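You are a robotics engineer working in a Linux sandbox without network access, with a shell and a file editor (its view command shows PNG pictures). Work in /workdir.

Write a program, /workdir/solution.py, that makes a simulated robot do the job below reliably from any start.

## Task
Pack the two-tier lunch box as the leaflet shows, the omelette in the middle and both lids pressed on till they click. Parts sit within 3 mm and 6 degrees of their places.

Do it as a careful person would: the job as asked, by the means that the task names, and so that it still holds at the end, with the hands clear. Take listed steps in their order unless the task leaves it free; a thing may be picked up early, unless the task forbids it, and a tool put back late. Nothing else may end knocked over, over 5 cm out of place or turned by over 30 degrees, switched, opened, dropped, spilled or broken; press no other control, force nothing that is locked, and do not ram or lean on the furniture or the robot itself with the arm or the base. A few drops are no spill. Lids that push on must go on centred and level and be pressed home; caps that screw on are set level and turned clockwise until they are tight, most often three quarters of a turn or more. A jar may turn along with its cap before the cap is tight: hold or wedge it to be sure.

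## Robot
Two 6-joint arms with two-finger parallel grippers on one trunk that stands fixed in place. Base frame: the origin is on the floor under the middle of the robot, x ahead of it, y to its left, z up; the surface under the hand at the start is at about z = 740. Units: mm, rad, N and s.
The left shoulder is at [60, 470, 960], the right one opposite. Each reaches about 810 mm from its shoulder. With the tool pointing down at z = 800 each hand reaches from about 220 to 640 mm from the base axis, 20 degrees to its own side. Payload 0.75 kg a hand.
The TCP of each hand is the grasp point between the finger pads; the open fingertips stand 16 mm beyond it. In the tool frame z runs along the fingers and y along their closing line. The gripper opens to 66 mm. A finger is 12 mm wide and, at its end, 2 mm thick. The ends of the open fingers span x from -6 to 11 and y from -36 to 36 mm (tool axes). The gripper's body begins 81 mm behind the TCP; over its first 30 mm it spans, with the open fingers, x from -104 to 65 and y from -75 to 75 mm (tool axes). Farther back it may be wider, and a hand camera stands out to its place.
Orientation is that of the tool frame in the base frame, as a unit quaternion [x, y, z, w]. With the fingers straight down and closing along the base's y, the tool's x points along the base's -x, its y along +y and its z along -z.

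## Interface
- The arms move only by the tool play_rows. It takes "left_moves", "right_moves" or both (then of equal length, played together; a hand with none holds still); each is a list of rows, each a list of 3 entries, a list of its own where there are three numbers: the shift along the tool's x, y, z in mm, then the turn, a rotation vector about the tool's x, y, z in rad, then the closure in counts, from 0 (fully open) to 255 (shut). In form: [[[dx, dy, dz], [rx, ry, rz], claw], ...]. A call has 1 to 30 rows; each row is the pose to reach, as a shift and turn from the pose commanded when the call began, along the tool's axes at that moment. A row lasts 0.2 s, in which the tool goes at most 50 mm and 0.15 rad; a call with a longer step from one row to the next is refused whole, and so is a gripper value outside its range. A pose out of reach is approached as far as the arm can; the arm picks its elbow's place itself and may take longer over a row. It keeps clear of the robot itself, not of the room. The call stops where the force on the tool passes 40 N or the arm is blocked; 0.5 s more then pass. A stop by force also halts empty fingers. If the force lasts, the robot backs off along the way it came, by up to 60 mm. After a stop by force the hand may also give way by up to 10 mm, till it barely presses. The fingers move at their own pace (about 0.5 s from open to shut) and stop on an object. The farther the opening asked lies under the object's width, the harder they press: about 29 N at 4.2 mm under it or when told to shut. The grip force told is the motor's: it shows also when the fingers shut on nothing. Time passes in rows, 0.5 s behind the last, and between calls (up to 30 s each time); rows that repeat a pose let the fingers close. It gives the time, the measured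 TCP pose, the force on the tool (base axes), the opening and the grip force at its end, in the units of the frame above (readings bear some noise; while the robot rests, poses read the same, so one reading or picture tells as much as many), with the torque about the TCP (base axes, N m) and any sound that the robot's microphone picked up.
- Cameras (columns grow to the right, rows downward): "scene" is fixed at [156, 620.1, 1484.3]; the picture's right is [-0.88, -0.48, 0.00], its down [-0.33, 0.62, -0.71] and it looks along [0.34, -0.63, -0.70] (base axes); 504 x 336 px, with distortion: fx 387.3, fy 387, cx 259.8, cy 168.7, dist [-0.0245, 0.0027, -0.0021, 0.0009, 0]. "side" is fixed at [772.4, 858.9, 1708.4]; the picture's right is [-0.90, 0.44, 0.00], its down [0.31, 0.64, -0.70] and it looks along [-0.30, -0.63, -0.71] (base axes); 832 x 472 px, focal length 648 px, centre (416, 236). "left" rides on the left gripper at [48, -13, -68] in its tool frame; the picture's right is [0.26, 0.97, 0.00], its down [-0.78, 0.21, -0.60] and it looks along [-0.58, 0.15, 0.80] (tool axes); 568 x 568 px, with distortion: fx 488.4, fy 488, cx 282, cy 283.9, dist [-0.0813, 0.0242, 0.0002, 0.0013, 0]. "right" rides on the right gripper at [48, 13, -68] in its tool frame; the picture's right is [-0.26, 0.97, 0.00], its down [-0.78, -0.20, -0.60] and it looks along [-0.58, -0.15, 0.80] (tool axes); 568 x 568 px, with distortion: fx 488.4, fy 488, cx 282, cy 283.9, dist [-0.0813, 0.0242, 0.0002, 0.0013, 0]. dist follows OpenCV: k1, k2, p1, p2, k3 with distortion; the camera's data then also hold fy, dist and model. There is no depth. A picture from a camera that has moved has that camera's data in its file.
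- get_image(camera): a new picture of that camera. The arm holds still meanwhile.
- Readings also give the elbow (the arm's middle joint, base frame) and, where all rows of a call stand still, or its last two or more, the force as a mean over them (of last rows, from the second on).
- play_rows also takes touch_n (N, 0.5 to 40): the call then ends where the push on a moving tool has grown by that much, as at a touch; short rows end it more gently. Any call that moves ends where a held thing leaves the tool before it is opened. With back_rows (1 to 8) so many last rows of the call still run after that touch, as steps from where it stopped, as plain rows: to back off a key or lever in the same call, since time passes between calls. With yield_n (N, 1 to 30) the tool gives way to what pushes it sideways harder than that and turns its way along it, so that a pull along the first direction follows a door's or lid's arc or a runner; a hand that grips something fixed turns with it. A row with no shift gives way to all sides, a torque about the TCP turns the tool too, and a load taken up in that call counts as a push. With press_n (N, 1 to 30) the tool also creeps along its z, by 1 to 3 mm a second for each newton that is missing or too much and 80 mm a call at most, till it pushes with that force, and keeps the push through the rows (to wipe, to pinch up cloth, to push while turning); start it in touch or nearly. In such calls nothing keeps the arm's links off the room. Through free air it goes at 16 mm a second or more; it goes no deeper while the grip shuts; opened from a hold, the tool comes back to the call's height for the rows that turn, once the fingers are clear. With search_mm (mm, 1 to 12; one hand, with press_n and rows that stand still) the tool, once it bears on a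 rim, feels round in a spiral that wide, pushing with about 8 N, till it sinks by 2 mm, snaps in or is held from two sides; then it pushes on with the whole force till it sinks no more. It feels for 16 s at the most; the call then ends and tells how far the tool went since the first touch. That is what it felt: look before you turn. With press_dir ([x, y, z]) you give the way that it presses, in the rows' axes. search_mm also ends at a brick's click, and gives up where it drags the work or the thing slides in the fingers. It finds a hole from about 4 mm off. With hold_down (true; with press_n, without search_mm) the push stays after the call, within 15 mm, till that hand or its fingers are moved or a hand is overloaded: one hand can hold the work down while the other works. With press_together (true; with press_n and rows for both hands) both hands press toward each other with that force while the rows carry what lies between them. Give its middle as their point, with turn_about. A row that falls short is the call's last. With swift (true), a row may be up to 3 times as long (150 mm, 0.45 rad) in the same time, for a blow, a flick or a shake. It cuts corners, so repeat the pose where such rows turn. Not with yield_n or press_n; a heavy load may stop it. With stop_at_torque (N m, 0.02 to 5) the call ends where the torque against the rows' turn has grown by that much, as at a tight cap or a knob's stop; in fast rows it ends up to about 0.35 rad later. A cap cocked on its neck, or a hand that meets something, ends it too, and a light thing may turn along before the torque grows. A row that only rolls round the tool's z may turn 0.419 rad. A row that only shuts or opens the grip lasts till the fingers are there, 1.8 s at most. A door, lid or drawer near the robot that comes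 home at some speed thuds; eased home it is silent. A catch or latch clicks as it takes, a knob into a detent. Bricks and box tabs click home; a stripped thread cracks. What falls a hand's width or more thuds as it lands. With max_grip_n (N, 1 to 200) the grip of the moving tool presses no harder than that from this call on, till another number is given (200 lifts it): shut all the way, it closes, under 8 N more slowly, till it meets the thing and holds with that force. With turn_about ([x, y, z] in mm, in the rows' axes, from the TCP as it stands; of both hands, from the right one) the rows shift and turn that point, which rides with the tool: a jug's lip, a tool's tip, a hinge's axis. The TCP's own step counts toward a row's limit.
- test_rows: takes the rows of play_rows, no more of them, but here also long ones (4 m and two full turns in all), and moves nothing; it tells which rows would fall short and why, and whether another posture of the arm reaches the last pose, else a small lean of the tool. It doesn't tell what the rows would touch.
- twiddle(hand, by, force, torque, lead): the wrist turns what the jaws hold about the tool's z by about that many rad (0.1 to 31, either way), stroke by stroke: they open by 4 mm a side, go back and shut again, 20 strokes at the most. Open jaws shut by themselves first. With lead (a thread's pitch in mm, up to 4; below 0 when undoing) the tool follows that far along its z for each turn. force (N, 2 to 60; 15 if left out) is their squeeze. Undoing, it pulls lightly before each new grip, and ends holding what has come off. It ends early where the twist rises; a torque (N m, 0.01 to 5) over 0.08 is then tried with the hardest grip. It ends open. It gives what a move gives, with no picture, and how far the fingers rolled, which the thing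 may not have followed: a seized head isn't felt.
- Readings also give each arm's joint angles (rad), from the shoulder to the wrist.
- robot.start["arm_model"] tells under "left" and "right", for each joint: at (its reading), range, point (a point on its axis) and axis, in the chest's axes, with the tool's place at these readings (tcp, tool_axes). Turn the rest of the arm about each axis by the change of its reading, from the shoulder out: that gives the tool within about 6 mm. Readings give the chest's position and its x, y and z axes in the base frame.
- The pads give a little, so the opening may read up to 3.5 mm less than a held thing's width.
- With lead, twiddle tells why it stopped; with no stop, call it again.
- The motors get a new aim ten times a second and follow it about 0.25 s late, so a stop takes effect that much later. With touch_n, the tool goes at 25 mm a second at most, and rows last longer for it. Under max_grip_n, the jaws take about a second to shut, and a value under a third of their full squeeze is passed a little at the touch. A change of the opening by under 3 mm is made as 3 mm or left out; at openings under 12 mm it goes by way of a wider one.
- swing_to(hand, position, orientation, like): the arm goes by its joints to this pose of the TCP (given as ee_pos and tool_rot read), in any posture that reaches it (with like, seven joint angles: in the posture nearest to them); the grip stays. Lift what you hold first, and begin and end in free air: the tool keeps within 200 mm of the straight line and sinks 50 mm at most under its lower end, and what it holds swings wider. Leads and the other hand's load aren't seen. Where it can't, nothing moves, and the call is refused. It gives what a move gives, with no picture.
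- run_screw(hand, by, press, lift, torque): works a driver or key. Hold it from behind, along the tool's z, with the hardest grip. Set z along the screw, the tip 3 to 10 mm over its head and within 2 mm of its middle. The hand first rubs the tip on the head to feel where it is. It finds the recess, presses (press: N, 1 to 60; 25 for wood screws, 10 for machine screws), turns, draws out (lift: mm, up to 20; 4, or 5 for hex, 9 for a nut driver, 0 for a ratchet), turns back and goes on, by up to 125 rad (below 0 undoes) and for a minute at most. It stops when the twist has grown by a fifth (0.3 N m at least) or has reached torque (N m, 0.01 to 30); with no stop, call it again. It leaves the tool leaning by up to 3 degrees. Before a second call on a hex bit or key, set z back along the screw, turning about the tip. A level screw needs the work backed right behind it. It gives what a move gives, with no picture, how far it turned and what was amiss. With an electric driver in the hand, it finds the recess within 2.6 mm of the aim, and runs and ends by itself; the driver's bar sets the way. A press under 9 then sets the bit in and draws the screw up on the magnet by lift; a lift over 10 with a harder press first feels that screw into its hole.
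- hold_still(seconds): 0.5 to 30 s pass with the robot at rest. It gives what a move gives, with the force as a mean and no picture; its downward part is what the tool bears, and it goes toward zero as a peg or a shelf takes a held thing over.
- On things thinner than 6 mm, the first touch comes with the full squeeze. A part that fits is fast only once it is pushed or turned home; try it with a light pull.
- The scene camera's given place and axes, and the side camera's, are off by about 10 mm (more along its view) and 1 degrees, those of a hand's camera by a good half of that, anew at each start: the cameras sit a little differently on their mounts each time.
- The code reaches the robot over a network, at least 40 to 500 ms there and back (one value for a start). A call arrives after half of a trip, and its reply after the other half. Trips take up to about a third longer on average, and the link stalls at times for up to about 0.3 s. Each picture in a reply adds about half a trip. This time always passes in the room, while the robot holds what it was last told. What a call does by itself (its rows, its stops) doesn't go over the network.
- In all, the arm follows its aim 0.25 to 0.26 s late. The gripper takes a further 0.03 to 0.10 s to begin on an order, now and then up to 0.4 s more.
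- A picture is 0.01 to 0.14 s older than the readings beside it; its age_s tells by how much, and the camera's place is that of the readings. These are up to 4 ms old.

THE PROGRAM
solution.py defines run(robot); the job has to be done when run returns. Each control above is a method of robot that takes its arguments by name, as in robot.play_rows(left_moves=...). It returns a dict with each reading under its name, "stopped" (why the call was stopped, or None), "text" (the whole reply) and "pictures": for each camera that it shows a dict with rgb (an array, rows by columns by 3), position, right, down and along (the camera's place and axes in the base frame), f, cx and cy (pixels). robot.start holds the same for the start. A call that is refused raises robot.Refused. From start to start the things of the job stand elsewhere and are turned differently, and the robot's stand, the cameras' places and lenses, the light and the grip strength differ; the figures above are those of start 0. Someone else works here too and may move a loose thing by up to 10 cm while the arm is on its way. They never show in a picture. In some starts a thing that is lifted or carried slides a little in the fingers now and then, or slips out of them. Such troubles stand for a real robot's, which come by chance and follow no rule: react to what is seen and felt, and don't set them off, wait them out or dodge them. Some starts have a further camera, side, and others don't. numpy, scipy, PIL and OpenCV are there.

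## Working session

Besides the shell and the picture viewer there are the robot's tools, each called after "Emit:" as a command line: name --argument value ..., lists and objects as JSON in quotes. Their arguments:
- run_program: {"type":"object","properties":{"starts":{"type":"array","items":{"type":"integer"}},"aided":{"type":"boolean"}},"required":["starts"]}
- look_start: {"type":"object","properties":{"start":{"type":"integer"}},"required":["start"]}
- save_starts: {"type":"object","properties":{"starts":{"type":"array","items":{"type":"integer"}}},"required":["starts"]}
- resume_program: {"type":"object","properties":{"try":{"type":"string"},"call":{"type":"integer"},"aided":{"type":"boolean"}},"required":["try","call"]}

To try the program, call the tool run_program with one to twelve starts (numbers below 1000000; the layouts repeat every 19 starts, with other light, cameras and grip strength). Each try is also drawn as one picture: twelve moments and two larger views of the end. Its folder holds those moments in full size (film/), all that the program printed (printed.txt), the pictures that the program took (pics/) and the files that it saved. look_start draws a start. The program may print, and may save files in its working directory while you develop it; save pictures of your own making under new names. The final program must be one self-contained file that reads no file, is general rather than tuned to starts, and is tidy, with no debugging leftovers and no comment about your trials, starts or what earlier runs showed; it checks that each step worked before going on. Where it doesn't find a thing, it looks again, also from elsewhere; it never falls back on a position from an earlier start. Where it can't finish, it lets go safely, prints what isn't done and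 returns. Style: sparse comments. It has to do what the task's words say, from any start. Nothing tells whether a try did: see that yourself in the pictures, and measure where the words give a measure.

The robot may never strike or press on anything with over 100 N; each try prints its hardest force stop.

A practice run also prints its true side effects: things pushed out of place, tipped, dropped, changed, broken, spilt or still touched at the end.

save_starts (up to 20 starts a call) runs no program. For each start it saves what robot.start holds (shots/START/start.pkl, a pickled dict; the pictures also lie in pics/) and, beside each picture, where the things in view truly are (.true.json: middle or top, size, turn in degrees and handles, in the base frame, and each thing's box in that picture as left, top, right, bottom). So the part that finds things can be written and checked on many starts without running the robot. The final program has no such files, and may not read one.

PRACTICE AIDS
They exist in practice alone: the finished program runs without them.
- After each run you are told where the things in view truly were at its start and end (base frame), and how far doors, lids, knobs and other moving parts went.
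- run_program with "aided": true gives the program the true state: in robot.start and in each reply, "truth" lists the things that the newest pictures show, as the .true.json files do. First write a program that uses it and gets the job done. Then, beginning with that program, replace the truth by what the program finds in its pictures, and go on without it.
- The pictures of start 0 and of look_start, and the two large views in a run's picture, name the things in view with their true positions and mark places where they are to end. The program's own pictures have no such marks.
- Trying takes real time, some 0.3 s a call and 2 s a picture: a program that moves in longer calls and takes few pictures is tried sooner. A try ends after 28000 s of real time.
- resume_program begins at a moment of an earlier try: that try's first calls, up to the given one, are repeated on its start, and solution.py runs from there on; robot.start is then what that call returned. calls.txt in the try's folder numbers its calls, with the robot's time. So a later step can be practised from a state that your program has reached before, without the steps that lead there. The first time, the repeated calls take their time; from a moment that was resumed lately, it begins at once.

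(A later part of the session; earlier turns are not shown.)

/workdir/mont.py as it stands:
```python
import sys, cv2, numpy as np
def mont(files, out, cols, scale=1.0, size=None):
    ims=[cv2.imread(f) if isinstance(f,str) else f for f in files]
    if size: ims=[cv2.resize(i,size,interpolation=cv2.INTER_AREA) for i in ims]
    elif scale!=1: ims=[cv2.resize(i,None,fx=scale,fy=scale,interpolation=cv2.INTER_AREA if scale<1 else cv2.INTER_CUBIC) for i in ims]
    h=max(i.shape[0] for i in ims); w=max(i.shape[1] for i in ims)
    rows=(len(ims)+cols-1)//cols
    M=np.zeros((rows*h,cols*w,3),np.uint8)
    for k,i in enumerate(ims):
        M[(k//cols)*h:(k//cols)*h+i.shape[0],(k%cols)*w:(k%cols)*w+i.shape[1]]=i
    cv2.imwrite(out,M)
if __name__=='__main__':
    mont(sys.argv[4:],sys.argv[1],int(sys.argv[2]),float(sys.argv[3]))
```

View /workdir/runs/002_start1/pics/000_scene.png

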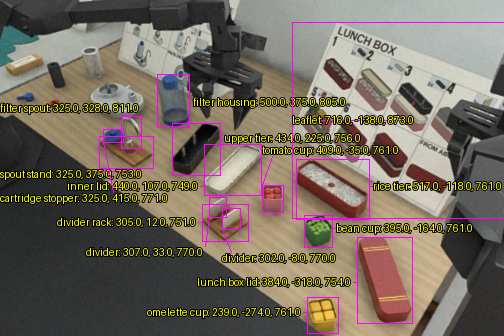

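View /workdir/v/leaf.png

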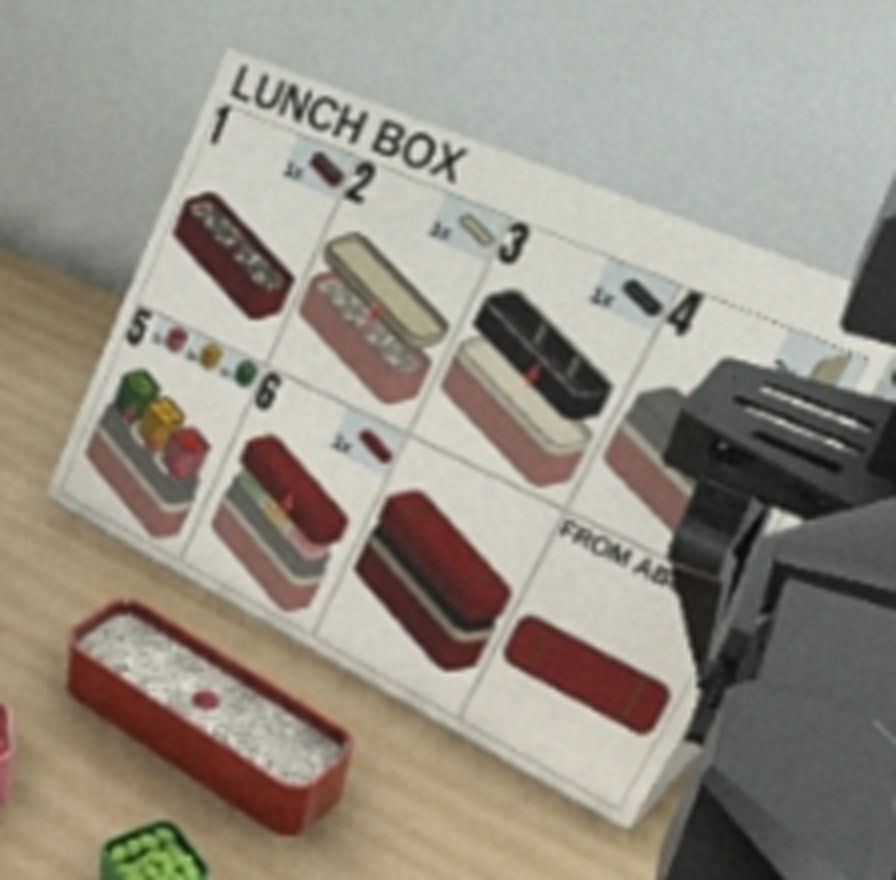

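```bash
cd /workdir; cat > layouts.py <<'E'
import json, numpy as np, cv2
from mont import mont
ims=[]
for i in range(19):
    T={}
    for c in ['scene','side','left','right']:
        for k,x in enumerate(json.load(open(f'shots/{i}/pics/000_{c}.true.json'))['things']):
            T[(x['name'],tuple(x['centre']))]=x
    im=np.full((300,400,3),255,np.uint8); s=0.4
    P=lambda x,y:(int(200-y*s+40),int(300-(x-150)*s))
    for sy in (470,-470): cv2.circle(im,P(60,sy),int(595*s),(200,200,200),1)
    line=f'{i:2d} '
    for x in T.values():
        a=np.radians(x['yaw']); R=np.array([[np.cos(a),-np.sin(a)],[np.sin(a),np.cos(a)]])
        pts=[P(*(np.array(x['centre'][:2])+R@(np.array(x['size'][:2])*q/2))) for q in np.array([(1,1),(1,-1),(-1,-1),(-1,1)])]
        col={'rice tier':(255,0,0),'upper tier':(0,0,0),'inner lid':(150,150,150),'lunch box lid':(0,0,200),'bean cup':(0,160,0),'omelette cup':(0,200,220),'tomato cup':(150,100,255)}.get(x['name'],(0,100,160))
        cv2.polylines(im,[np.array(pts)],True,col,2)
        if x['name'] in ('rice tier','upper tier','inner lid','lunch box lid','bean cup','omelette cup','tomato cup','divider rack'):
            c=x['centre']; dl=np.hypot(c[0]-60,c[1]-470); dr=np.hypot(c[0]-60,c[1]+470)
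            sy=470 if dl<dr else -470
            rad=np.degrees(np.arctan2(c[1]-sy,c[0]-60)); rel=(x['yaw']-rad+90)%180-90
            line+=f"{x['name'][:4]} {'L' if dl<dr else 'R'}{min(dl,dr):.0f}/{rel:3.0f} "
    print(line)
    cv2.putText(im,str(i),(5,20),0,0.7,(0,0,0),2); cv2.rectangle(im,(0,0),(399,299),(0,0,0),1)
    ims.append(im)
mont(ims,'v/lay.png',4)
E
python3 layouts.py
```

```text
 0 rice R650/ 10 uppe L494/-86 bean R570/-36 omel R459/-51 toma R579/-61 inne L568/ 36 lunc R408/-70 divi L379/-59 
 1 rice R577/ 45 uppe L447/ 48 bean R454/ 22 omel R265/  0 toma R558/-10 inne L526/ 50 lunc R358/ 19 divi L519/-35 
 2 rice R596/-82 uppe L552/-54 bean R656/-38 omel L649/ 36 toma R498/-22 inne L672/ 31 lunc R456/-23 divi L484/-19 
 3 rice R637/-60 uppe L584/-46 bean R444/-74 omel L543/ 11 toma R483/-70 inne L597/ 37 lunc R589/-86 divi L469/-47 
 4 rice R616/ 36 uppe L593/ 16 bean L496/ 11 omel R440/-67 toma R345/ 68 inne L637/ 22 lunc R685/ 61 divi L465/-75 
 5 rice L635/-41 uppe L548/-87 bean L568/ 42 omel L482/ 83 toma R520/-61 inne L627/-56 lunc R680/ 75 divi L492/ 88 
 6 rice R688/-55 uppe L497/ 10 bean R439/-37 omel R555/-30 toma R640/ 40 inne L550/ 53 lunc R505/ 59 divi L413/-36 
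 7 rice L588/ 32 uppe L514/ 22 bean R526/-12 omel L447/ 70 toma R636/ 20 inne L510/ 34 lunc R480/ 90 divi L322/-60 
 8 rice R626/-50 uppe L379/-49 bean R479/-53 omel L681/ -2 toma L496/ 30 inne L548/-33 lunc R527/ 84 divi L432/-50 
 9 rice L630/ 51 uppe L509/ 28 bean R591/ 56 omel R517/ 51 toma R419/-32 inne L464/ 52 lunc R443/ 55 divi L372/-22 
10 rice R533/ 33 uppe L454/ 34 bean L500/ 27 omel L566/-77 toma R424/-32 inne L645/-64 lunc R511/-28 divi L413/-33 
11 rice R507/ 52 uppe L559/-34 bean R446/-15 omel R657/-34 toma R483/-24 inne L586/ 55 lunc R324/-29 divi L449/-50 
12 rice L613/-14 uppe L541/ 25 bean R385/ 42 omel R455/ 34 toma R464/-53 inne L535/ 39 lunc R611/ 47 divi L383/-74 
13 rice L532/ 36 uppe L418/-85 bean L493/-63 omel R478/ 73 toma R432/ -8 inne L568/ 29 lunc R670/  4 divi L359/-21 
14 rice L497/ 80 uppe L595/-48 bean R535/ 17 omel L370/-90 toma R425/-57 inne L463/  9 lunc R610/-47 divi L268/-67 
15 rice L550/ 40 uppe L562/ 12 bean R466/ 16 omel R569/ 71 toma R511/-70 inne L692/-65 lunc R667/ 59 divi L444/-85 
16 rice L640/ 70 uppe L513/ 52 bean R471/ 42 omel R507/-41 toma R484/-73 inne L547/ 41 lunc R539/ 46 divi L369/-50 
17 rice L649/ 32 uppe L567/ 78 bean R495/ 88 omel R362/-38 toma R336/ 62 inne L569/ 32 lunc R504/ 17 divi L396/-11 
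18 rice R608/ 42 uppe L485/ 79 bean R580/-71 omel R444/-58 toma R522/ 72 inne L573/ 55 lunc R401/-34 divi L426/-56 
```

View /workdir/v/lay.png

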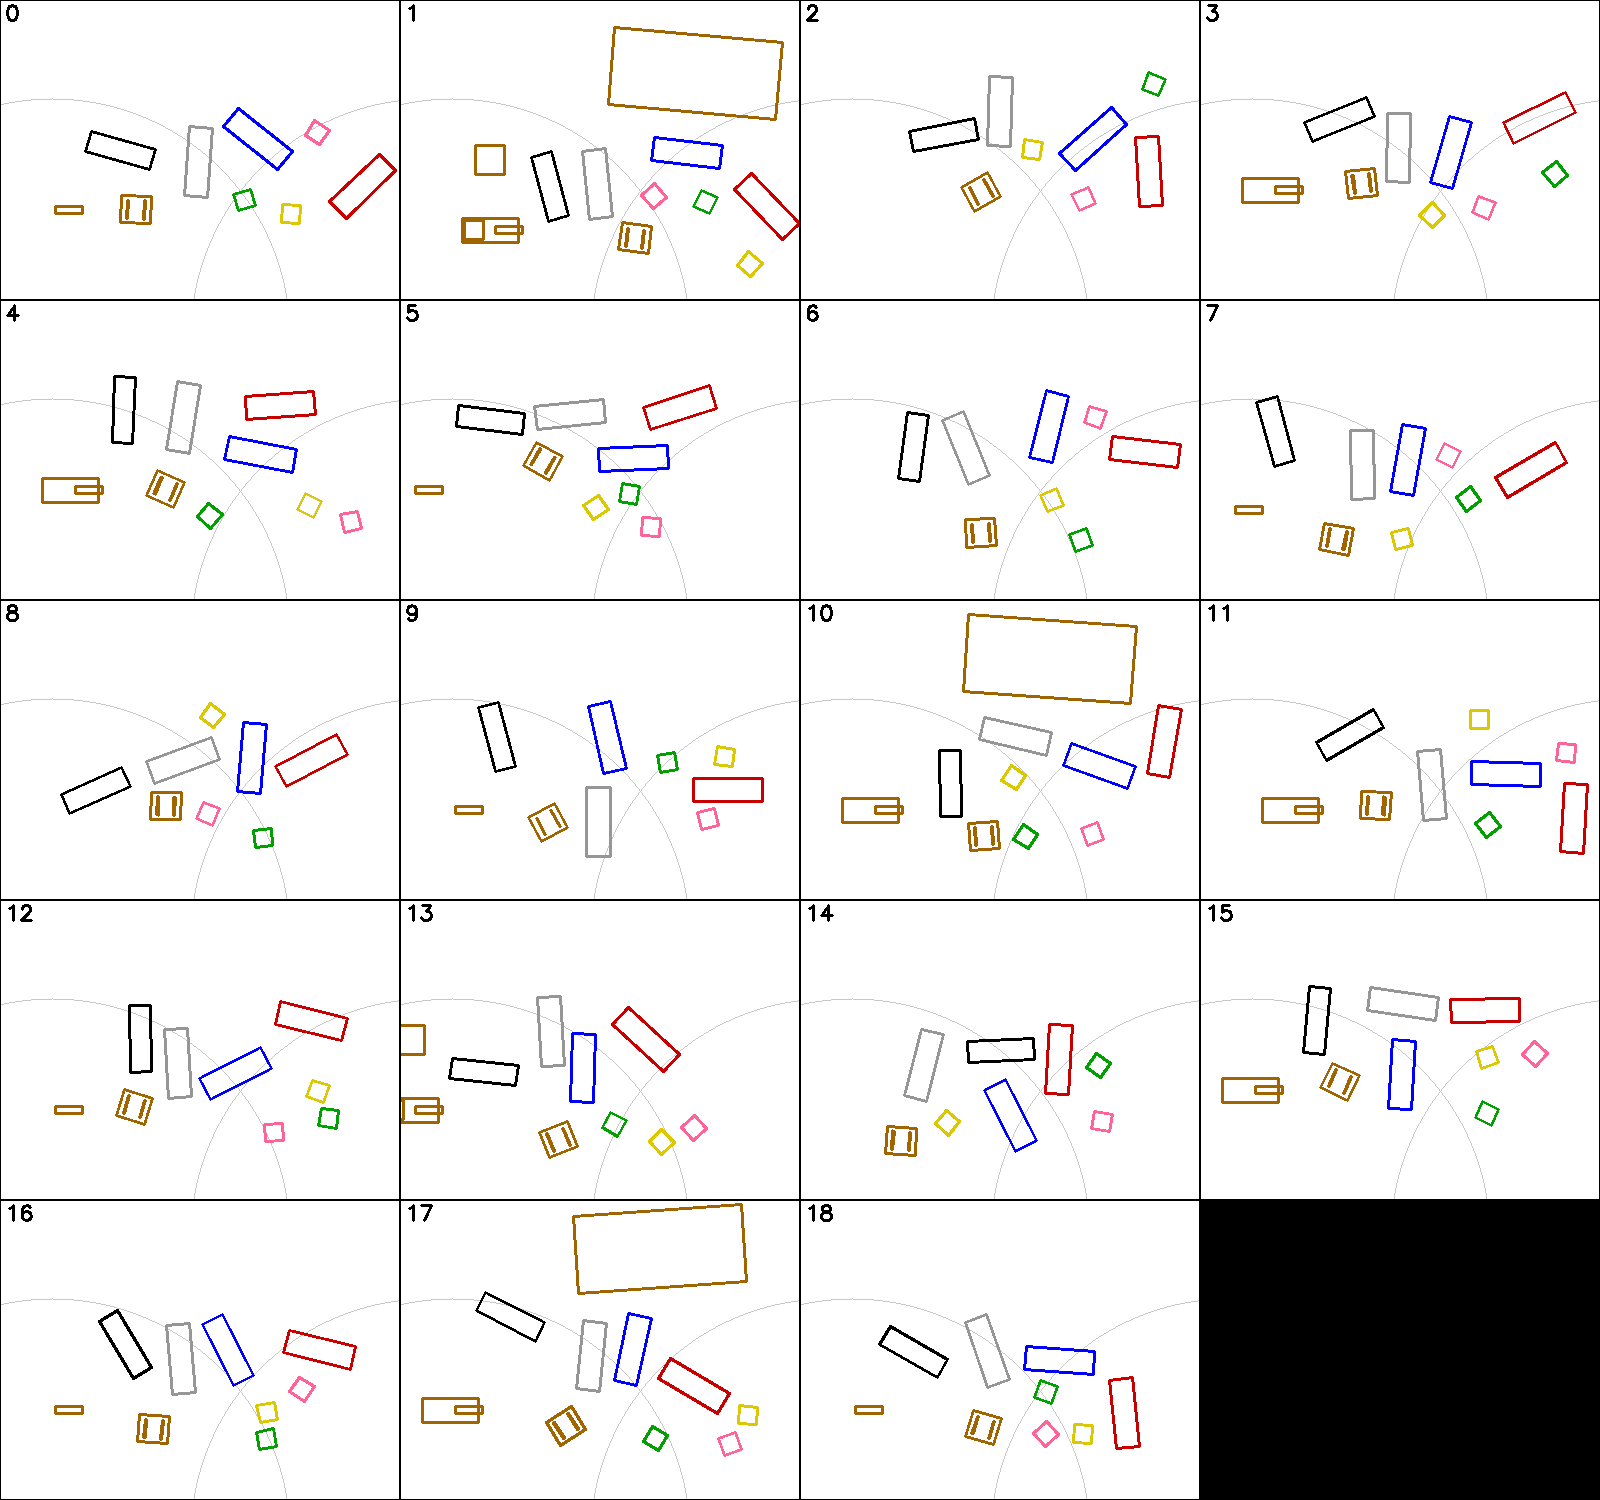

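```bash
cd /workdir; cat > solution.py <<'E'
import numpy as np, pickle, os, time
from scipy.spatial.transform import Rotation as Rot
LOG=[]
def frame(yaw, pitch=0.0, roll=0.0):
    return (Rot.from_euler('z',yaw,degrees=True)*Rot.from_euler('y',-pitch,degrees=True)*Rot.from_euler('x',roll,degrees=True)*Rot.from_quat([0,1,0,0])).as_matrix()
def run(robot):
    print(os.getcwd(), os.listdir('.'), [a for a in dir(robot)])
    st=robot.start
    S={'r':st}
    def pose(h):
        r=S['r']; return np.array(r[h+'_ee_pos']), Rot.from_quat(r[h+'_tool_rot']).as_matrix()
    def go(h,p,R,claw=0,**kw):
        p0,R0=pose(h)
        d=R0.T@(np.array(p)-p0); w=Rot.from_matrix(R0.T@R).as_rotvec()
        n=int(max(1,np.ceil(np.linalg.norm(d)/30),np.ceil(np.linalg.norm(w)/0.12)))
        rows=[[list(d*(k+1)/n),list(w*(k+1)/n),claw] for k in range(n)]
        rows+= [rows[-1]]*2
        r=robot.play_rows(**{h+'_moves':rows[-30:]},**kw); S['r']=r
        p1,R1=pose(h)
        print(h,'goal',np.round(p),'err',np.round(p1-p,1),np.round(np.degrees(Rot.from_matrix(R1@R.T).as_rotvec()),2),r['stopped'],r[h+'_contact_force'],list(r['pictures']),r['clock'])
        return r
    def pic(c):
        r=robot.get_image(camera=c)
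        LOG.append({k:v for k,v in r.items()})
        return r
    T={}
    for t in st['truth']: T[t['name']]=t
    r=go('right',[430,-170,1000],frame(0,25)); print(r['text']); print(r.keys())
    r=pic('right'); print(r['text']); print(r.keys())
    go('right',[470,-150,960],frame(10,30)); pic('right')
    go('right',[430,-330,1000],frame(0,0));
    for name,h in (('lunch box lid','right'),('bean cup','right'),('rice tier','right'),('inner lid','left'),('upper tier','left'),('divider rack','left')):
        t=T[name]; c=np.array(t['centre'])
        yaw=(t['yaw']+90)%180-90
        if name=='rice tier': yaw=83
        if name=='divider rack': yaw=-7; 
        if name=='inner lid': go('right',[350,-330,1000],frame(0,0))
        for dz,pitch,back in ((120,0,60),(70,0,40),(90,-20,0),(60,25,70)):
            R=frame(yaw,pitch); f=np.array([np.cos(np.radians(yaw)),np.sin(np.radians(yaw)),0])
            p=c-f*back+[0,0,dz]
            go(h,p,R); go(h,p,R); pic(h)
        go(h,pose(h)[0]+[0,0,80],frame(yaw,0))
    pickle.dump(LOG,open('log.pkl','wb'))
E
```

```text
(no output)
```

Emit:
run_program --starts '[1]' --aided true

```text
start 1: the program ran to its end; ended at 100 s after 84 calls; force stops 0; side effects: none; picture: runs/003_start1/film.png
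truly, at the start (base frame, mm): rice tier middle [517.0, -118.0, 761.0], turned 83.0 degrees; upper tier middle [434.0, 225.0, 756.0], turned -165.0 degrees; divider middle [307.0, 33.0, 770.0], turned 173.0 degrees; divider middle [302.0, -8.0, 770.0], turned 173.0 degrees; bean cup middle [395.0, -164.0, 761.0], turned 64.0 degrees; omelette cup middle [239.0, -274.0, 761.0], turned 48.0 degrees; tomato cup middle [409.0, -35.0, 761.0], turned -139.0 degrees; inner lid middle [440.0, 107.0, 749.0], turned -174.0 degrees; lunch box lid middle [384.0, -318.0, 754.0], turned -136.0 degrees; divider rack middle [305.0, 12.0, 751.0], turned -97.0 degrees; filter spout middle [325.0, 328.0, 811.0], turned -90.0 degrees; filter housing middle [500.0, 375.0, 805.0], turned 90.0 degrees; spout stand middle [325.0, 375.0, 753.0], turned -90.0 degrees; leaflet middle [716.0, -138.0, 873.0], turned -95.0 degrees; brass flame ring middle [365.0, -730.0, 747.0], turned 90.0 degrees; cartridge stopper middle [325.0, 415.0, 771.0], turned 90.0 degrees
truly, at the end (base frame, mm): rice tier middle [518.0, -119.0, 761.0], turned 84.0 degrees; upper tier middle [434.0, 225.0, 756.0], turned -165.0 degrees; divider middle [307.0, 33.0, 770.0], turned 173.0 degrees; divider middle [302.0, -8.0, 770.0], turned 173.0 degrees; bean cup middle [395.0, -164.0, 761.0], turned 64.0 degrees; omelette cup middle [239.0, -274.0, 761.0], turned 48.0 degrees; tomato cup middle [409.0, -35.0, 761.0], turned -139.0 degrees; inner lid middle [440.0, 107.0, 749.0], turned -174.0 degrees; lunch box lid middle [384.0, -318.0, 754.0], turned -136.0 degrees; divider rack middle [305.0, 12.0, 751.0], turned -97.0 degrees; filter spout middle [325.0, 328.0, 811.0], turned -90.0 degrees; spout stand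 middle [325.0, 375.0, 753.0], turned -90.0 degrees; cartridge stopper middle [325.0, 415.0, 771.0], turned 90.0 degrees; leaflet middle [716.0, -138.0, 873.0], turned -95.0 degrees
0.8 -0.6 -2.6] [ 0.1   0.23 -0.04] None [3.5, -4.4, -1.0] [] 58.4
left goal [400. 103. 819.] err [0.5 1.8 9.8] [-0.34 -0.02 -0.04] None [-4.1, 3.9, 0.7] [] 60.1
left goal [400. 103. 819.] err [1.5 1.  0.4] [-0.23 -0.01 -0.04] None [-4.2, 3.9, 1.2] [] 61.3
left goal [440. 107. 839.] err [ 0.4 -1.7 -1. ] [ 0.23 -0.27  0.48] None [-7.4, 5.7, 0.7] [] 63.1
left goal [440. 107. 839.] err [-1.1 -1.8 -0.9] [-0.16  0.18 -0.27] None [-5.1, 3.8, 0.6] [] 64.3
left goal [370. 100. 809.] err [ 2.5  4.6 -6.2] [0.5  0.04 0.22] None [2.0, -4.3, -1.4] [] 66.8
left goal [370. 100. 809.] err [-1.   3.8 -1.9] [0.45 0.51 0.33] None [0.7, 0.2, -2.0] [] 68.1
left goal [369. 104. 887.] err [-4.8 -2.5 -0.3] [ 0.22  0.13 -0.38] None [-1.3, 1.2, -1.3] [] 70.0
left goal [376. 209. 876.] err [ 3.5 -3.5  0.7] [-0.96 -0.59 -0.18] None [4.3, -3.7, -1.1] [] 71.9
left goal [376. 209. 876.] err [0.1 0.4 0.7] [ 0.07  0.36 -0.41] None [2.8, -1.7, -1.7] [] 73.1
left goal [395. 215. 826.] err [ 1.  -2.1  7.9] [-0.72 -0.67  0.06] None [-0.4, 0.3, 2.4] [] 74.7
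left goal [395. 215. 826.] err [ 0.6 -1.1  1.5] [-0.42 -0.29  0.06] None [1.0, -0.9, 1.3] [] 75.9
left goal [434. 225. 846.] err [-3.3  4.2 -2.4] [0.23 0.38 0.48] None [-6.0, 3.1, 1.0] [] 77.7
left goal [434. 225. 846.] err [ 1.4  1.5 -0.9] [0.21 0.24 0.24] None [-2.3, 2.1, 0.6] [] 78.9
left goal [366. 207. 816.] err [ 1.7  0.  -4.2] [ 0.69  0.07 -0.61] None [3.4, -2.9, -1.1] [] 81.5
left goal [366. 207. 816.] err [ 0.5 -0.6 -0.7] [-0.17  0.02  0.63] None [1.9, -3.4, -2.8] [] 82.7
left goal [367. 206. 895.] err [-5.4  2.  -3.5] [ 0.54  0.3  -0.64] None [-1.1, 0.3, -2.6] [] 84.7
left goal [245.  19. 871.] err [7.2 0.4 9. ] [-0.29 -1.02  0.12] None [-1.7, 6.2, 0.6] [] 87.3
left goal [245.  19. 871.] err [ 3.6 -2.4  4.4] [-0.71 -0.42  0.23] None [0.6, -0.1, 1.0] [] 88.5
left goal [265.  17. 821.] err [-5.7  0.  -2. ] [ 0.14  0.34 -0.34] None [-1.2, 1.8, 1.0] [] 90.1
left goal [265.  17. 821.] err [-3.3  1.8 -2.7] [ 0.59  0.19 -0.11] None [-2.7, 5.5, 0.3] [] 91.3
left goal [305.  12. 841.] err [ 1.8 -1.5 -1.2] [ 0.12 -0.04  0.46] None [-4.9, 7.7, 0.3] [] 93.1
left goal [305.  12. 841.] err [ 1.2 -1.4 -2.9] [-0.03 -0.04  0.25] None [2.9, -4.0, 0.4] [] 94.3
left goal [236.  21. 811.] err [ 2.8  3.7 -3. ] [ 0.49 -0.04 -0.53] None [2.8, -4.7, -1.5] [] 96.9
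left goal [236.  21. 811.] err [ 1.2  5.  -2.4] [0.58 0.09 0.2 ] None [0.6, -1.3, -1.9] [] 98.1
left goal [237.  26. 889.] err [-6.5 -0.6 -1.3] [-0.11  0.12  0.12] None [-0.7, 0.0, -2.0] [] 100.1
```

```bash
cd /workdir/runs/003_start1; ls . pics | head -120; head -c 5000 printed.txt; head -20 calls.txt
```

```text
.:
calls.txt
film
film.png
log.pkl
pics
printed.txt
solution.py

pics:
000_left.json
000_left.png
000_right.json
000_right.png
000_scene.json
000_scene.png
000_side.json
000_side.png
002_right.json
002_right.png
004_right.json
004_right.png
009_right.json
009_right.png
013_right.json
013_right.png
016_right.json
016_right.png
020_right.json
020_right.png
025_right.json
025_right.png
028_right.json
028_right.png
032_right.json
032_right.png
036_right.json
036_right.png
041_right.json
041_right.png
044_right.json
044_right.png
047_right.json
047_right.png
051_right.json
051_right.png
057_left.json
057_left.png
061_left.json
061_left.png
064_left.json
064_left.png
068_left.json
068_left.png
073_left.json
073_left.png
076_left.json
076_left.png
080_left.json
080_left.png
084_left.json
084_left.png
089_left.json
089_left.png
092_left.json
092_left.png
096_left.json
096_left.png
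099_left.json
099_left.png
/workdir/runs/003_start1 ['.link', 'solution.py', 'printed.txt', 'pics'] ['Refused', '__class__', '__delattr__', '__dict__', '__dir__', '__doc__', '__eq__', '__firstlineno__', '__format__', '__ge__', '__getattr__', '__getattribute__', '__getstate__', '__gt__', '__hash__', '__init__', '__init_subclass__', '__le__', '__lt__', '__module__', '__ne__', '__new__', '__reduce__', '__reduce_ex__', '__repr__', '__setattr__', '__sizeof__', '__static_attributes__', '__str__', '__subclasshook__', '__weakref__', '_answer', '_n', 'start']
right goal [ 430 -170 1000] err [-0.2 -2.1 -1.1] [-0.78  0.04 -0.17] None [-3.0, -3.9, -1.4] [] 2.6
clock: 2.6
left_ee_pos: [350.8, 38.7, 983.6]
left_tool_rot: [0.003, 1.0, 0.011, -0.006]
left_contact_force: [1.2, -1.7, -0.1]
left_mean force: [0.94, -1.39, 0.5]
left_ft_torque: [-0.01, 0.05, -0.01]
left_grip_width: 66.0
left_grip_force: 0.1
left_joint angles: [0.979, 0.634, 0.0, 0.881, -0.002, 1.653, 0.972]
left_elbow: [186.0, 283.1, 1165.9]
right_ee_pos: [429.8, -172.1, 998.9]
right_tool_rot: [0.0, 0.976, -0.007, 0.216]
right_contact_force: [-3.0, -3.9, -1.4]
right_mean force: [-3.9, -3.45, -1.06]
right_ft_torque: [-0.01, 0.04, 0.06]
right_grip_width: 66.0
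right_grip_force: 0.1
right_joint angles: [0.812, 0.211, 0.0, 1.562, -0.361, 1.098, 0.932]
right_elbow: [144.1, -382.0, 1241.0]
right joints allow a turn about the tool's z of: [2.094, -3.84]
chest position: [0.1, -0.0, 960.0]
chest axes: [[1.0, 0.0, 0.0], [0.0, 1.0, 0.0], [0.0, 0.0, 1.0]]
dict_keys(['stopped', 'text', 'clock', 'left_ee_pos', 'left_tool_rot', 'left_contact_force', 'left_mean force', 'left_ft_torque', 'left_grip_width', 'left_grip_force', 'left_joint angles', 'left_elbow', 'right_ee_pos', 'right_tool_rot', 'right_contact_force', 'right_mean force', 'right_ft_torque', 'right_grip_width', 'right_grip_force', 'right_joint angles', 'right_elbow', "right joints allow a turn about the tool's z of", 'chest position', 'chest axes', 'truth', 'pictures'])
taken
dict_keys(['stopped', 'text', 'taken', 'truth', 'pictures'])
right goal [ 470 -150  960] err [-0.3  5.   5.3] [ 1.01 -0.41  0.12] None [0.4, 1.4, 1.6] [] 4.5
right goal [ 430 -330 1000] err [ -1.2  -2.2 -11.5] [-0.92  1.49  0.  ] None [-0.6, -0.2, -2.5] [] 7.1
right goal [ 341. -360.  874.] err [7.7 1.  6.2] [ 0.32 -1.11 -0.82] None [4.8, 0.3, 0.0] [] 9.5
right goal [ 341. -360.  874.] err [-0.  -0.4  0.6] [ 0.23 -0.28  0.16] None [4.6, 2.0, 0.0] [] 10.7
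right goal [ 355. -346.  824.] err [-4.9 -2.8  1. ] [-0.17  0.43  0.56] None [-3.7, -2.2, 0.4] [] 12.3
right goal [ 355. -346.  824.] err [1.2 1.1 0.3] [ 0.09 -0.21 -0.06] None [-0.2, -1.4, -0.2] [] 13.5
right goal [ 384. -318.  844.] err [ 0.  -0.9 -0.4] [ 0.04 -0.13 -0.13] None [-3.8, -2.0, 1.7] [] 15.3
right goal [ 384. -318.  844.] err [-0.1  0.1  0.3] [-0.03 -0.11  0.29] None [-4.7, -2.1, -0.2] [] 16.5
right goal [ 334. -367.  814.] err [ 3.4  5.7 -0.6] [0.25 0.18 0.21] None [3.9, 1.2, -0.7] [] 19.2
right goal [ 334. -367.  814.] err [-0.   0.  -0.1] [ 0.17 -0.1  -0.06] None [4.5, 1.7, -1.5] [] 20.4
right goal [ 334. -367.  894.] err [-3.2 -3.8 -1.5] [-0.19  0.17  0.05] None [-3.4, -1.1, -0.6] [] 22.5
right goal [ 369. -218.  881.] err [ 1.3 -3.  -1. ] [-0.45 -0.15 -0.91] None [-2.5, -3.0, 0.3] [] 24.8
right goal [ 369. -218.  881.] err [ 0.9 -0.9  0.3] [-0.22  0.13  0.01] None [-3.3, -3.3, 0.1] [] 26.0
right goal [ 377. -200.  831.] err [-0.8  0.2  1. ] [-0.22  0.13  0.68] None [-3.6, -3.6, 0.0] [] 27.6
right goal [ 377. -200.  831.] err [1.1 3.2 1.1] [ 0.5  -0.36  0.11] None [-0.6, -1.5, 0.1] [] 28.8
right goal [ 395. -164.  851.] err [-0.9 -1.6  0.1] [-0.23 -0.02  0.2 ] None [-5.0, -5.5, 0.1] [] 30.6
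right goal [ 395. -164.  851.] err [-0.3  0.7 -0.9] [ 0.07  0.28 -0.13] None [-4.3, -5.1, 0.7] [] 31.8
right goal [ 364. -227.  821.] err [-0.1  5.1 -2.5] [0.29 0.25 0.04] None [4.2, 3.1, -1.3] [] 34.4
right goal [ 364. -227.  821.] err [-0.6  0.5  0. ] [-0.16 -0.18  0.17] None [2.9, 2.9, -1.3] [] 35.6
right goal [ 364. -226.  901.] err [-1.  -6.9  1.5] [-0.1  -0.06 -0.24] None [-2.8, -3.1, -0.4] [] 37.6
right goal [ 510. -178.  881.] err [-1.3  4.8  0.1] [-0.08  0.09 -0.13] None [-6.9, -4.1, -0.1] [] 39.8
right goal [ 510. -178.  881.] err [ 0.9  2.1 -0.1] [ 0.    0.   -0.13] None [-1.8, -1.3, 0.5] [] 41.0
right goal [ 512. -158.  831.] err [ 1.8 -4.1  0.8] [0.   0.   0.03] None [-5.5, -4.5, 0.7] [] 42.6
right goal [ 512. -158.  831.] err [ 0.5 -2.1  0.3] [0.   0.   0.19] None [-6.6, -4.7, -0.1] [] 43.8
right goal [ 517. -118.  851.] err [ -3.8 -12.5 -12.3] [ 7.63 -0.18  0.19] None [-5.7, -4.7, 0.1] [] 45.0
right goal [ 517. -118.  851.] err [  0.7 -13.   -8.6] [ 7.07 -1.21 -0.2 ] None [1.2, 1.4, -0.3] [] 45.8
right goal [ 508. -187.  821.] err [-11.4   0.1 -12.3] [-0.91  1.93  0.43] None [-1.2, 0.3, -1.8] [] 48.4
right goal [ 508. -187.  821.] err [1.5 1.6 1.8] [ 0.36 -0.31  0.04] None [-1.3, 0.2, -3.4] [] 49.5
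right goal [ 510. -186.  903.] err [ 3.4 -4.1 12.8] [ 0.72 -1.51 -0.06] None [-5.4, -3.8, -0.8] [] 51.5
rig1 2.6 s play_rows
2 2.8 s get_image
3 4.5 s play_rows
4 4.6 s get_image
5 7.1 s play_rows
6 9.5 s play_rows
7 10.7 s play_rows
8 10.8 s get_image
9 12.3 s play_rows
10 13.5 s play_rows
11 13.6 s get_image
12 15.3 s play_rows
13 16.5 s play_rows
14 16.6 s get_image
15 19.2 s play_rows
16 20.4 s play_rows
17 20.5 s get_image
18 22.5 s play_rows
19 24.8 s play_rows
20 26.0 s play_rows
```

```bash
cd /workdir; python3 - <<'E'
import cv2
from mont import mont
d='runs/003_start1/pics/'
mont([cv2.rotate(cv2.imread(d+f),cv2.ROTATE_180) for f in ['002_right.png','004_right.png']],'v/a.png',2,1.4)
mont([d+f'{i:03d}_right.png' for i in (9,13,16,20,25,28,32,36,41,44,47,51)],'v/b.png',4,0.75)
mont([d+f'{i:03d}_left.png' for i in (57,61,64,68,73,76,80,84,89,92,96,99)],'v/c.png',4,0.75)
E
```

```text
(no output)
```

View /workdir/v/a.png

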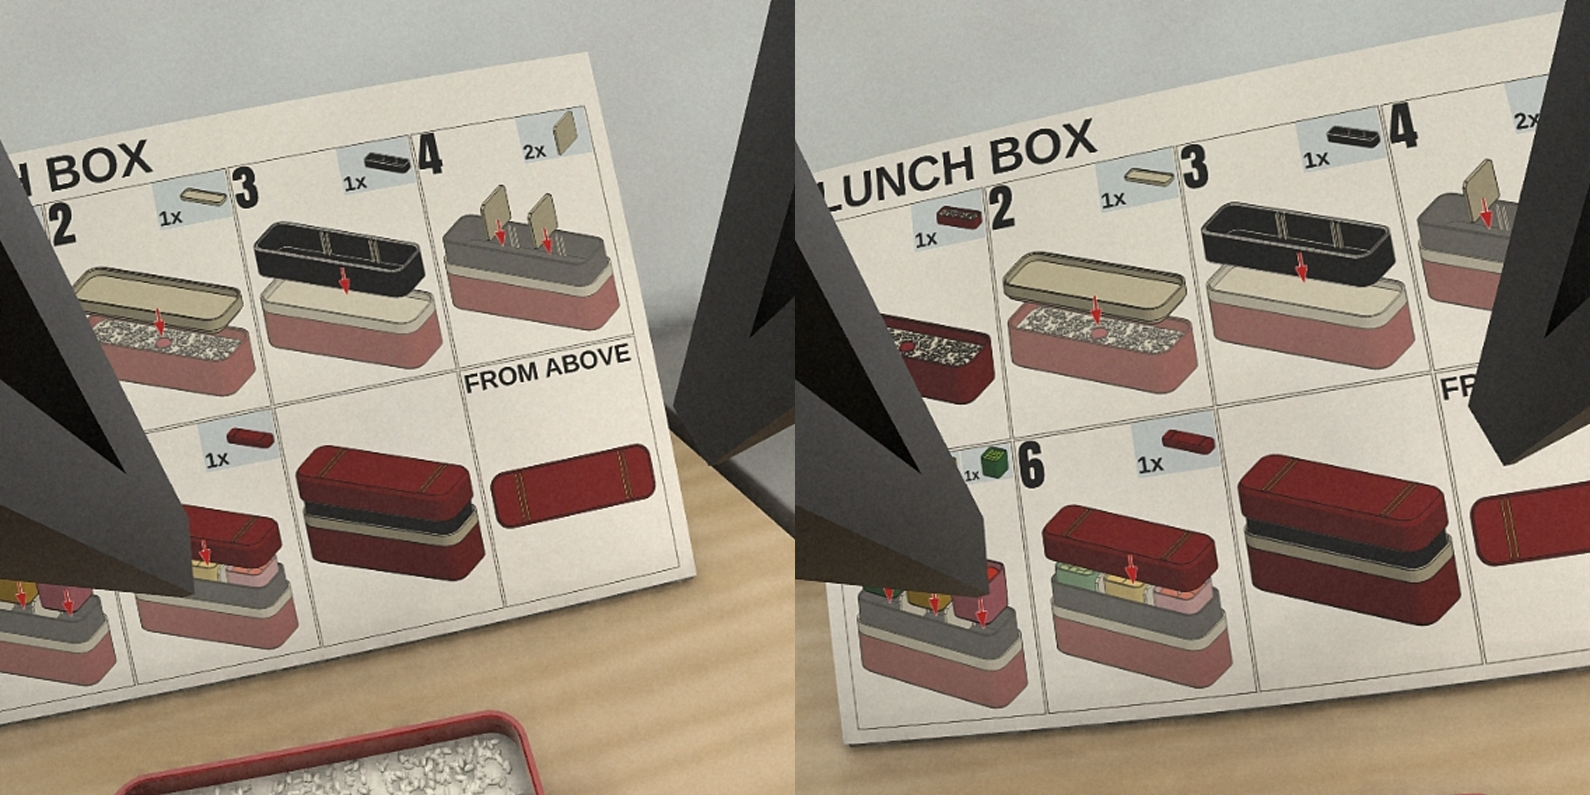

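View /workdir/v/b.png

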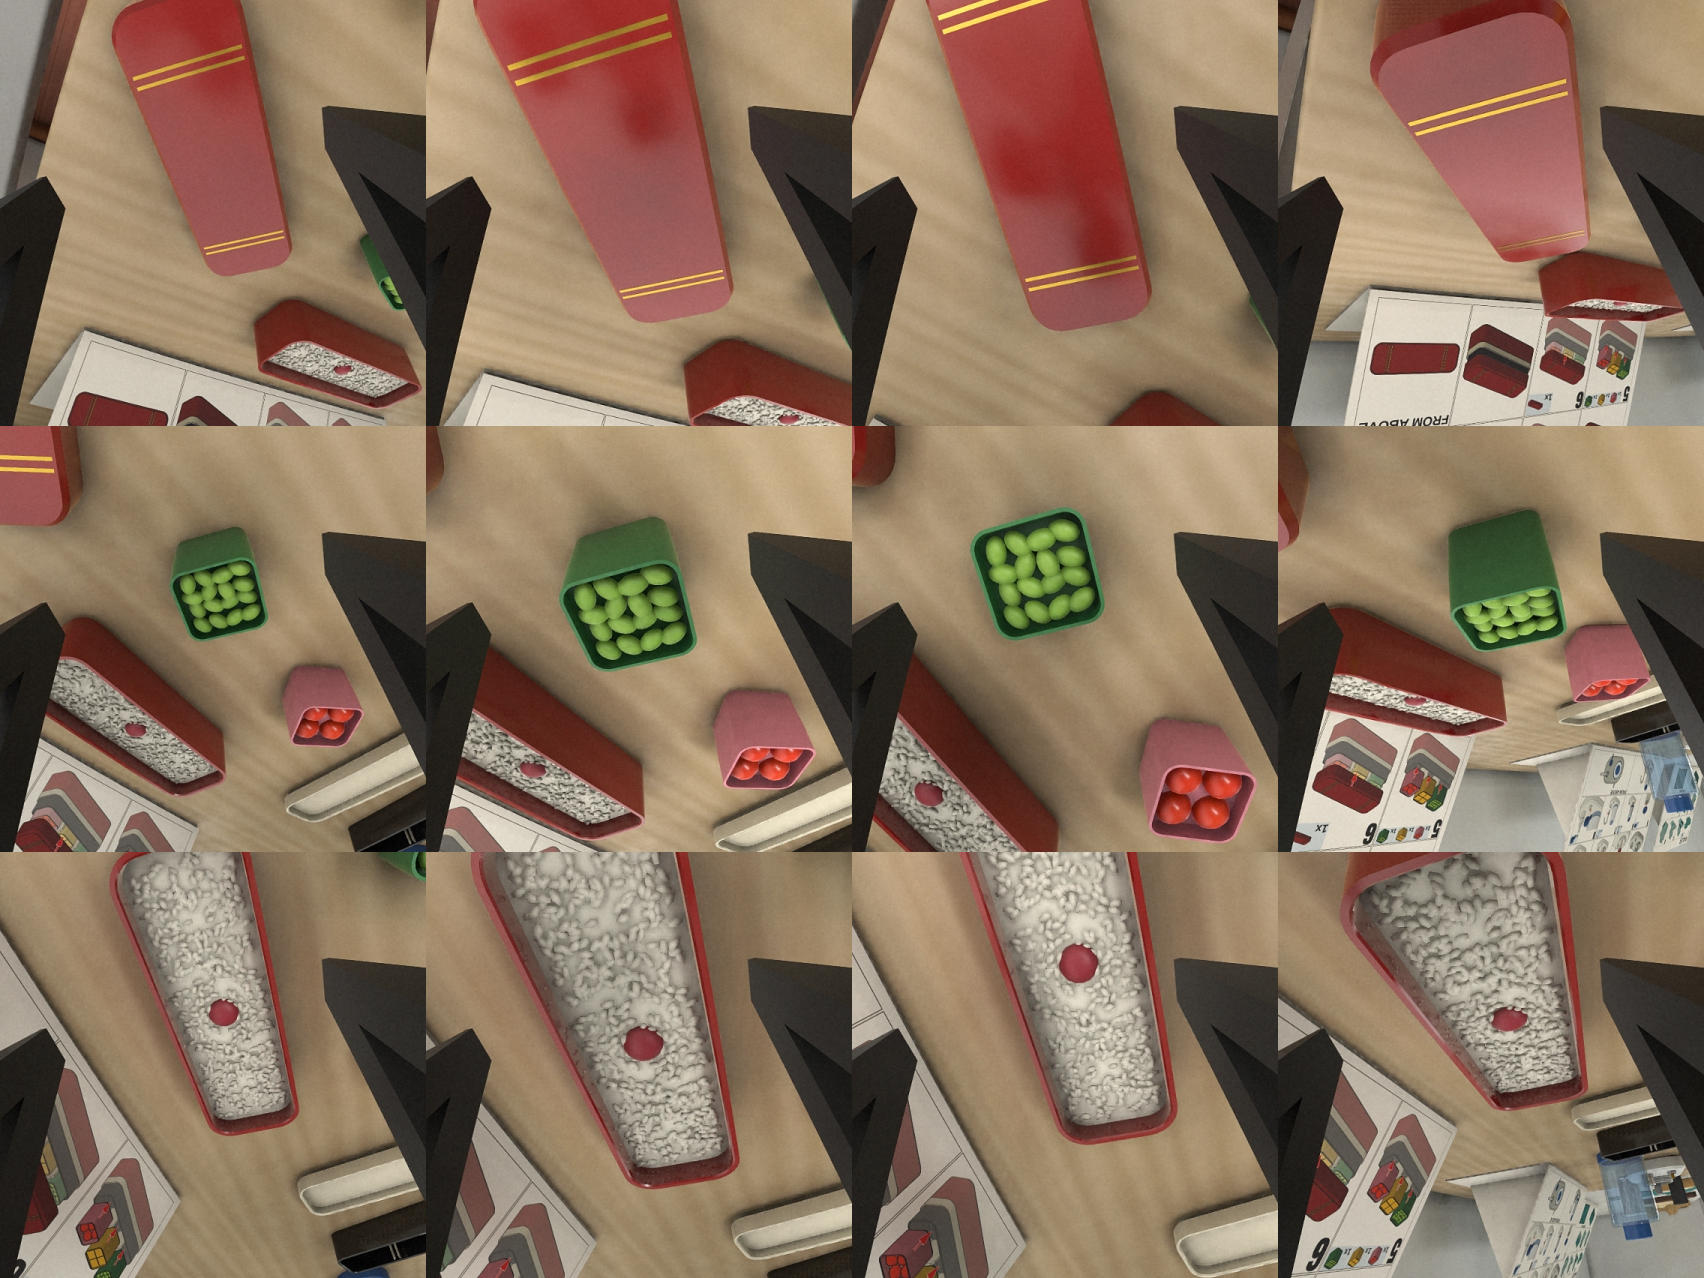

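View /workdir/v/c.png

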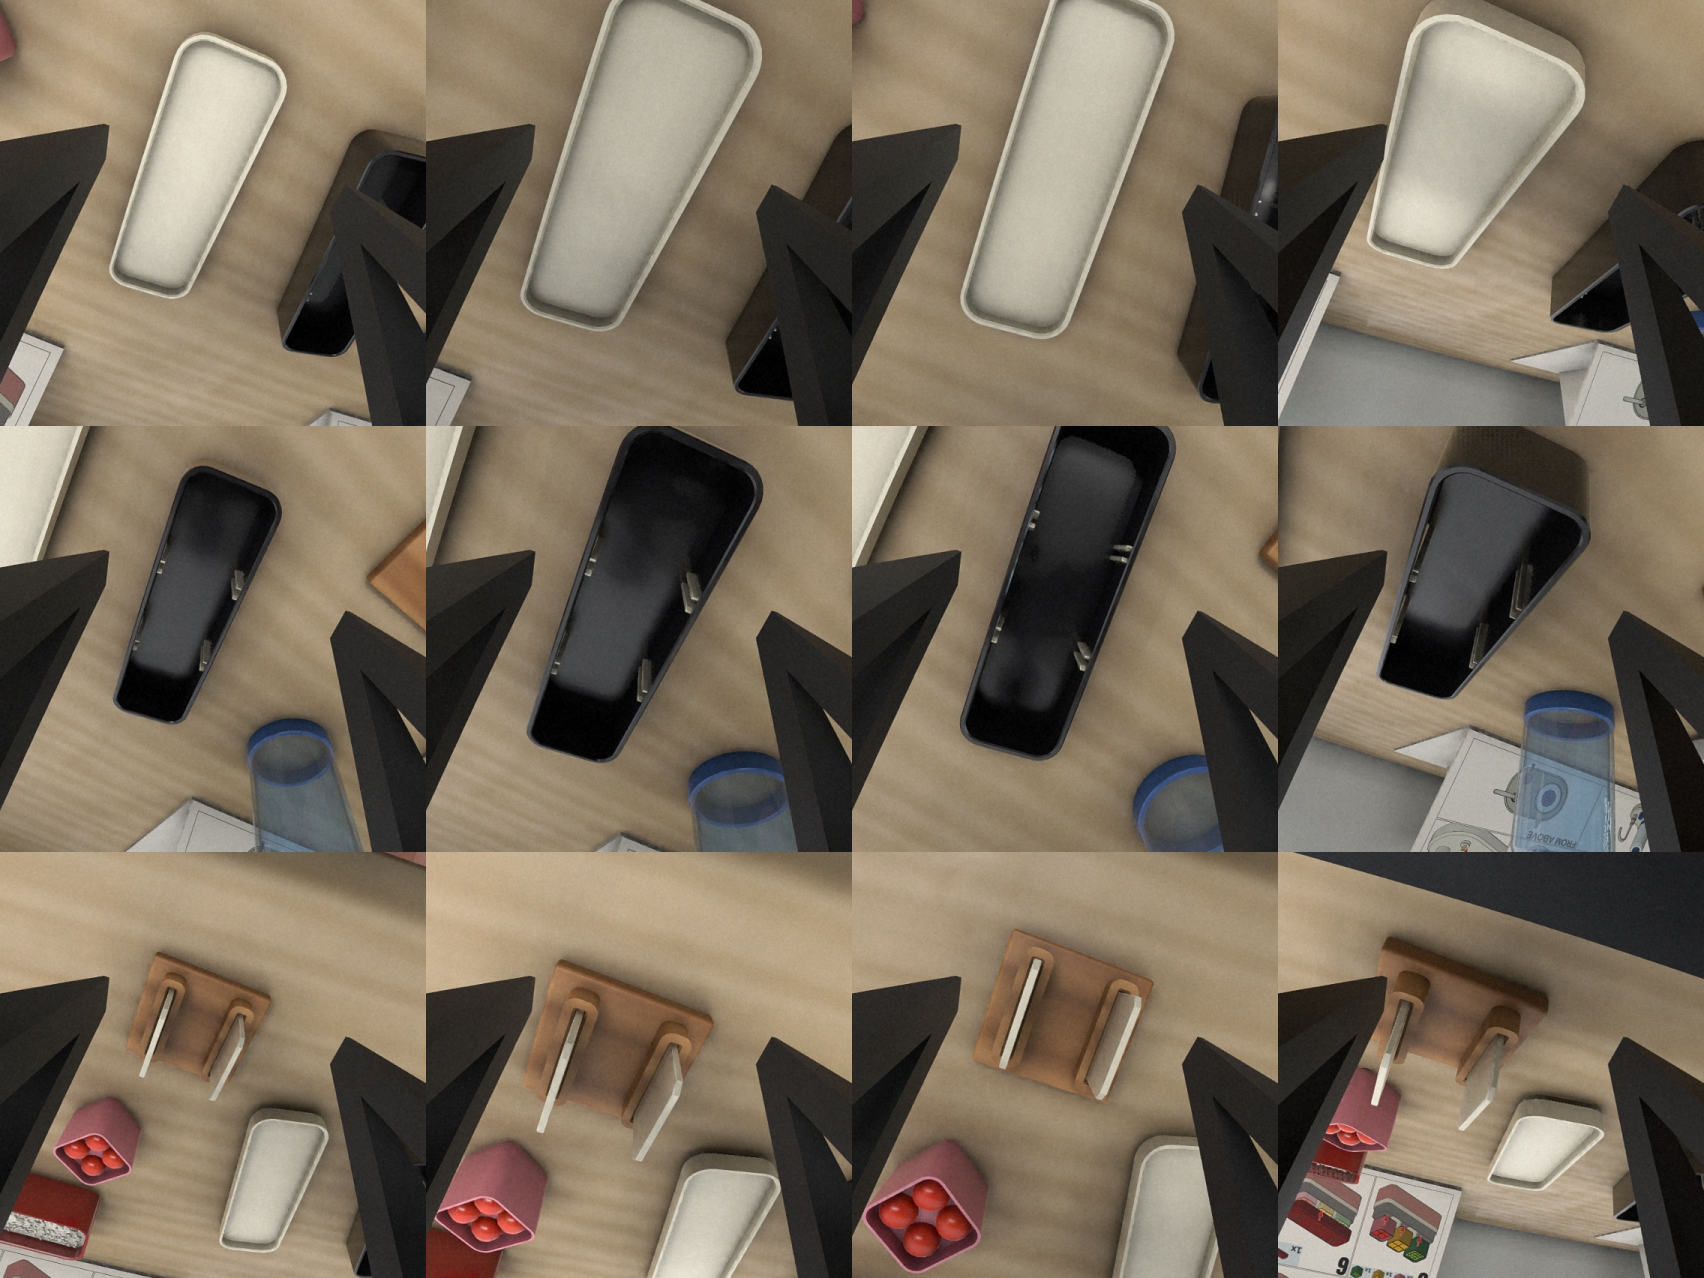

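```bash
cd /workdir; python3 - <<'E'
import cv2, numpy as np
from mont import mont
d='runs/003_start1/pics/'
def cr(f,x0,y0,w,s,g=1.0):
    im=cv2.imread(d+f)[y0:y0+w,x0:x0+w]
    im=(255*(im/255.)**g).astype(np.uint8)
    return cv2.resize(im,(s,s),interpolation=cv2.INTER_CUBIC)
mont([cr('080_left.png',150,70,280,760,0.6),cr('096_left.png',150,80,280,760),cr('004_right.png',40,240,280,760),cr('099_left.png',100,100,300,760)],'v/a.png',2)
E
```

```text
(no output)
```

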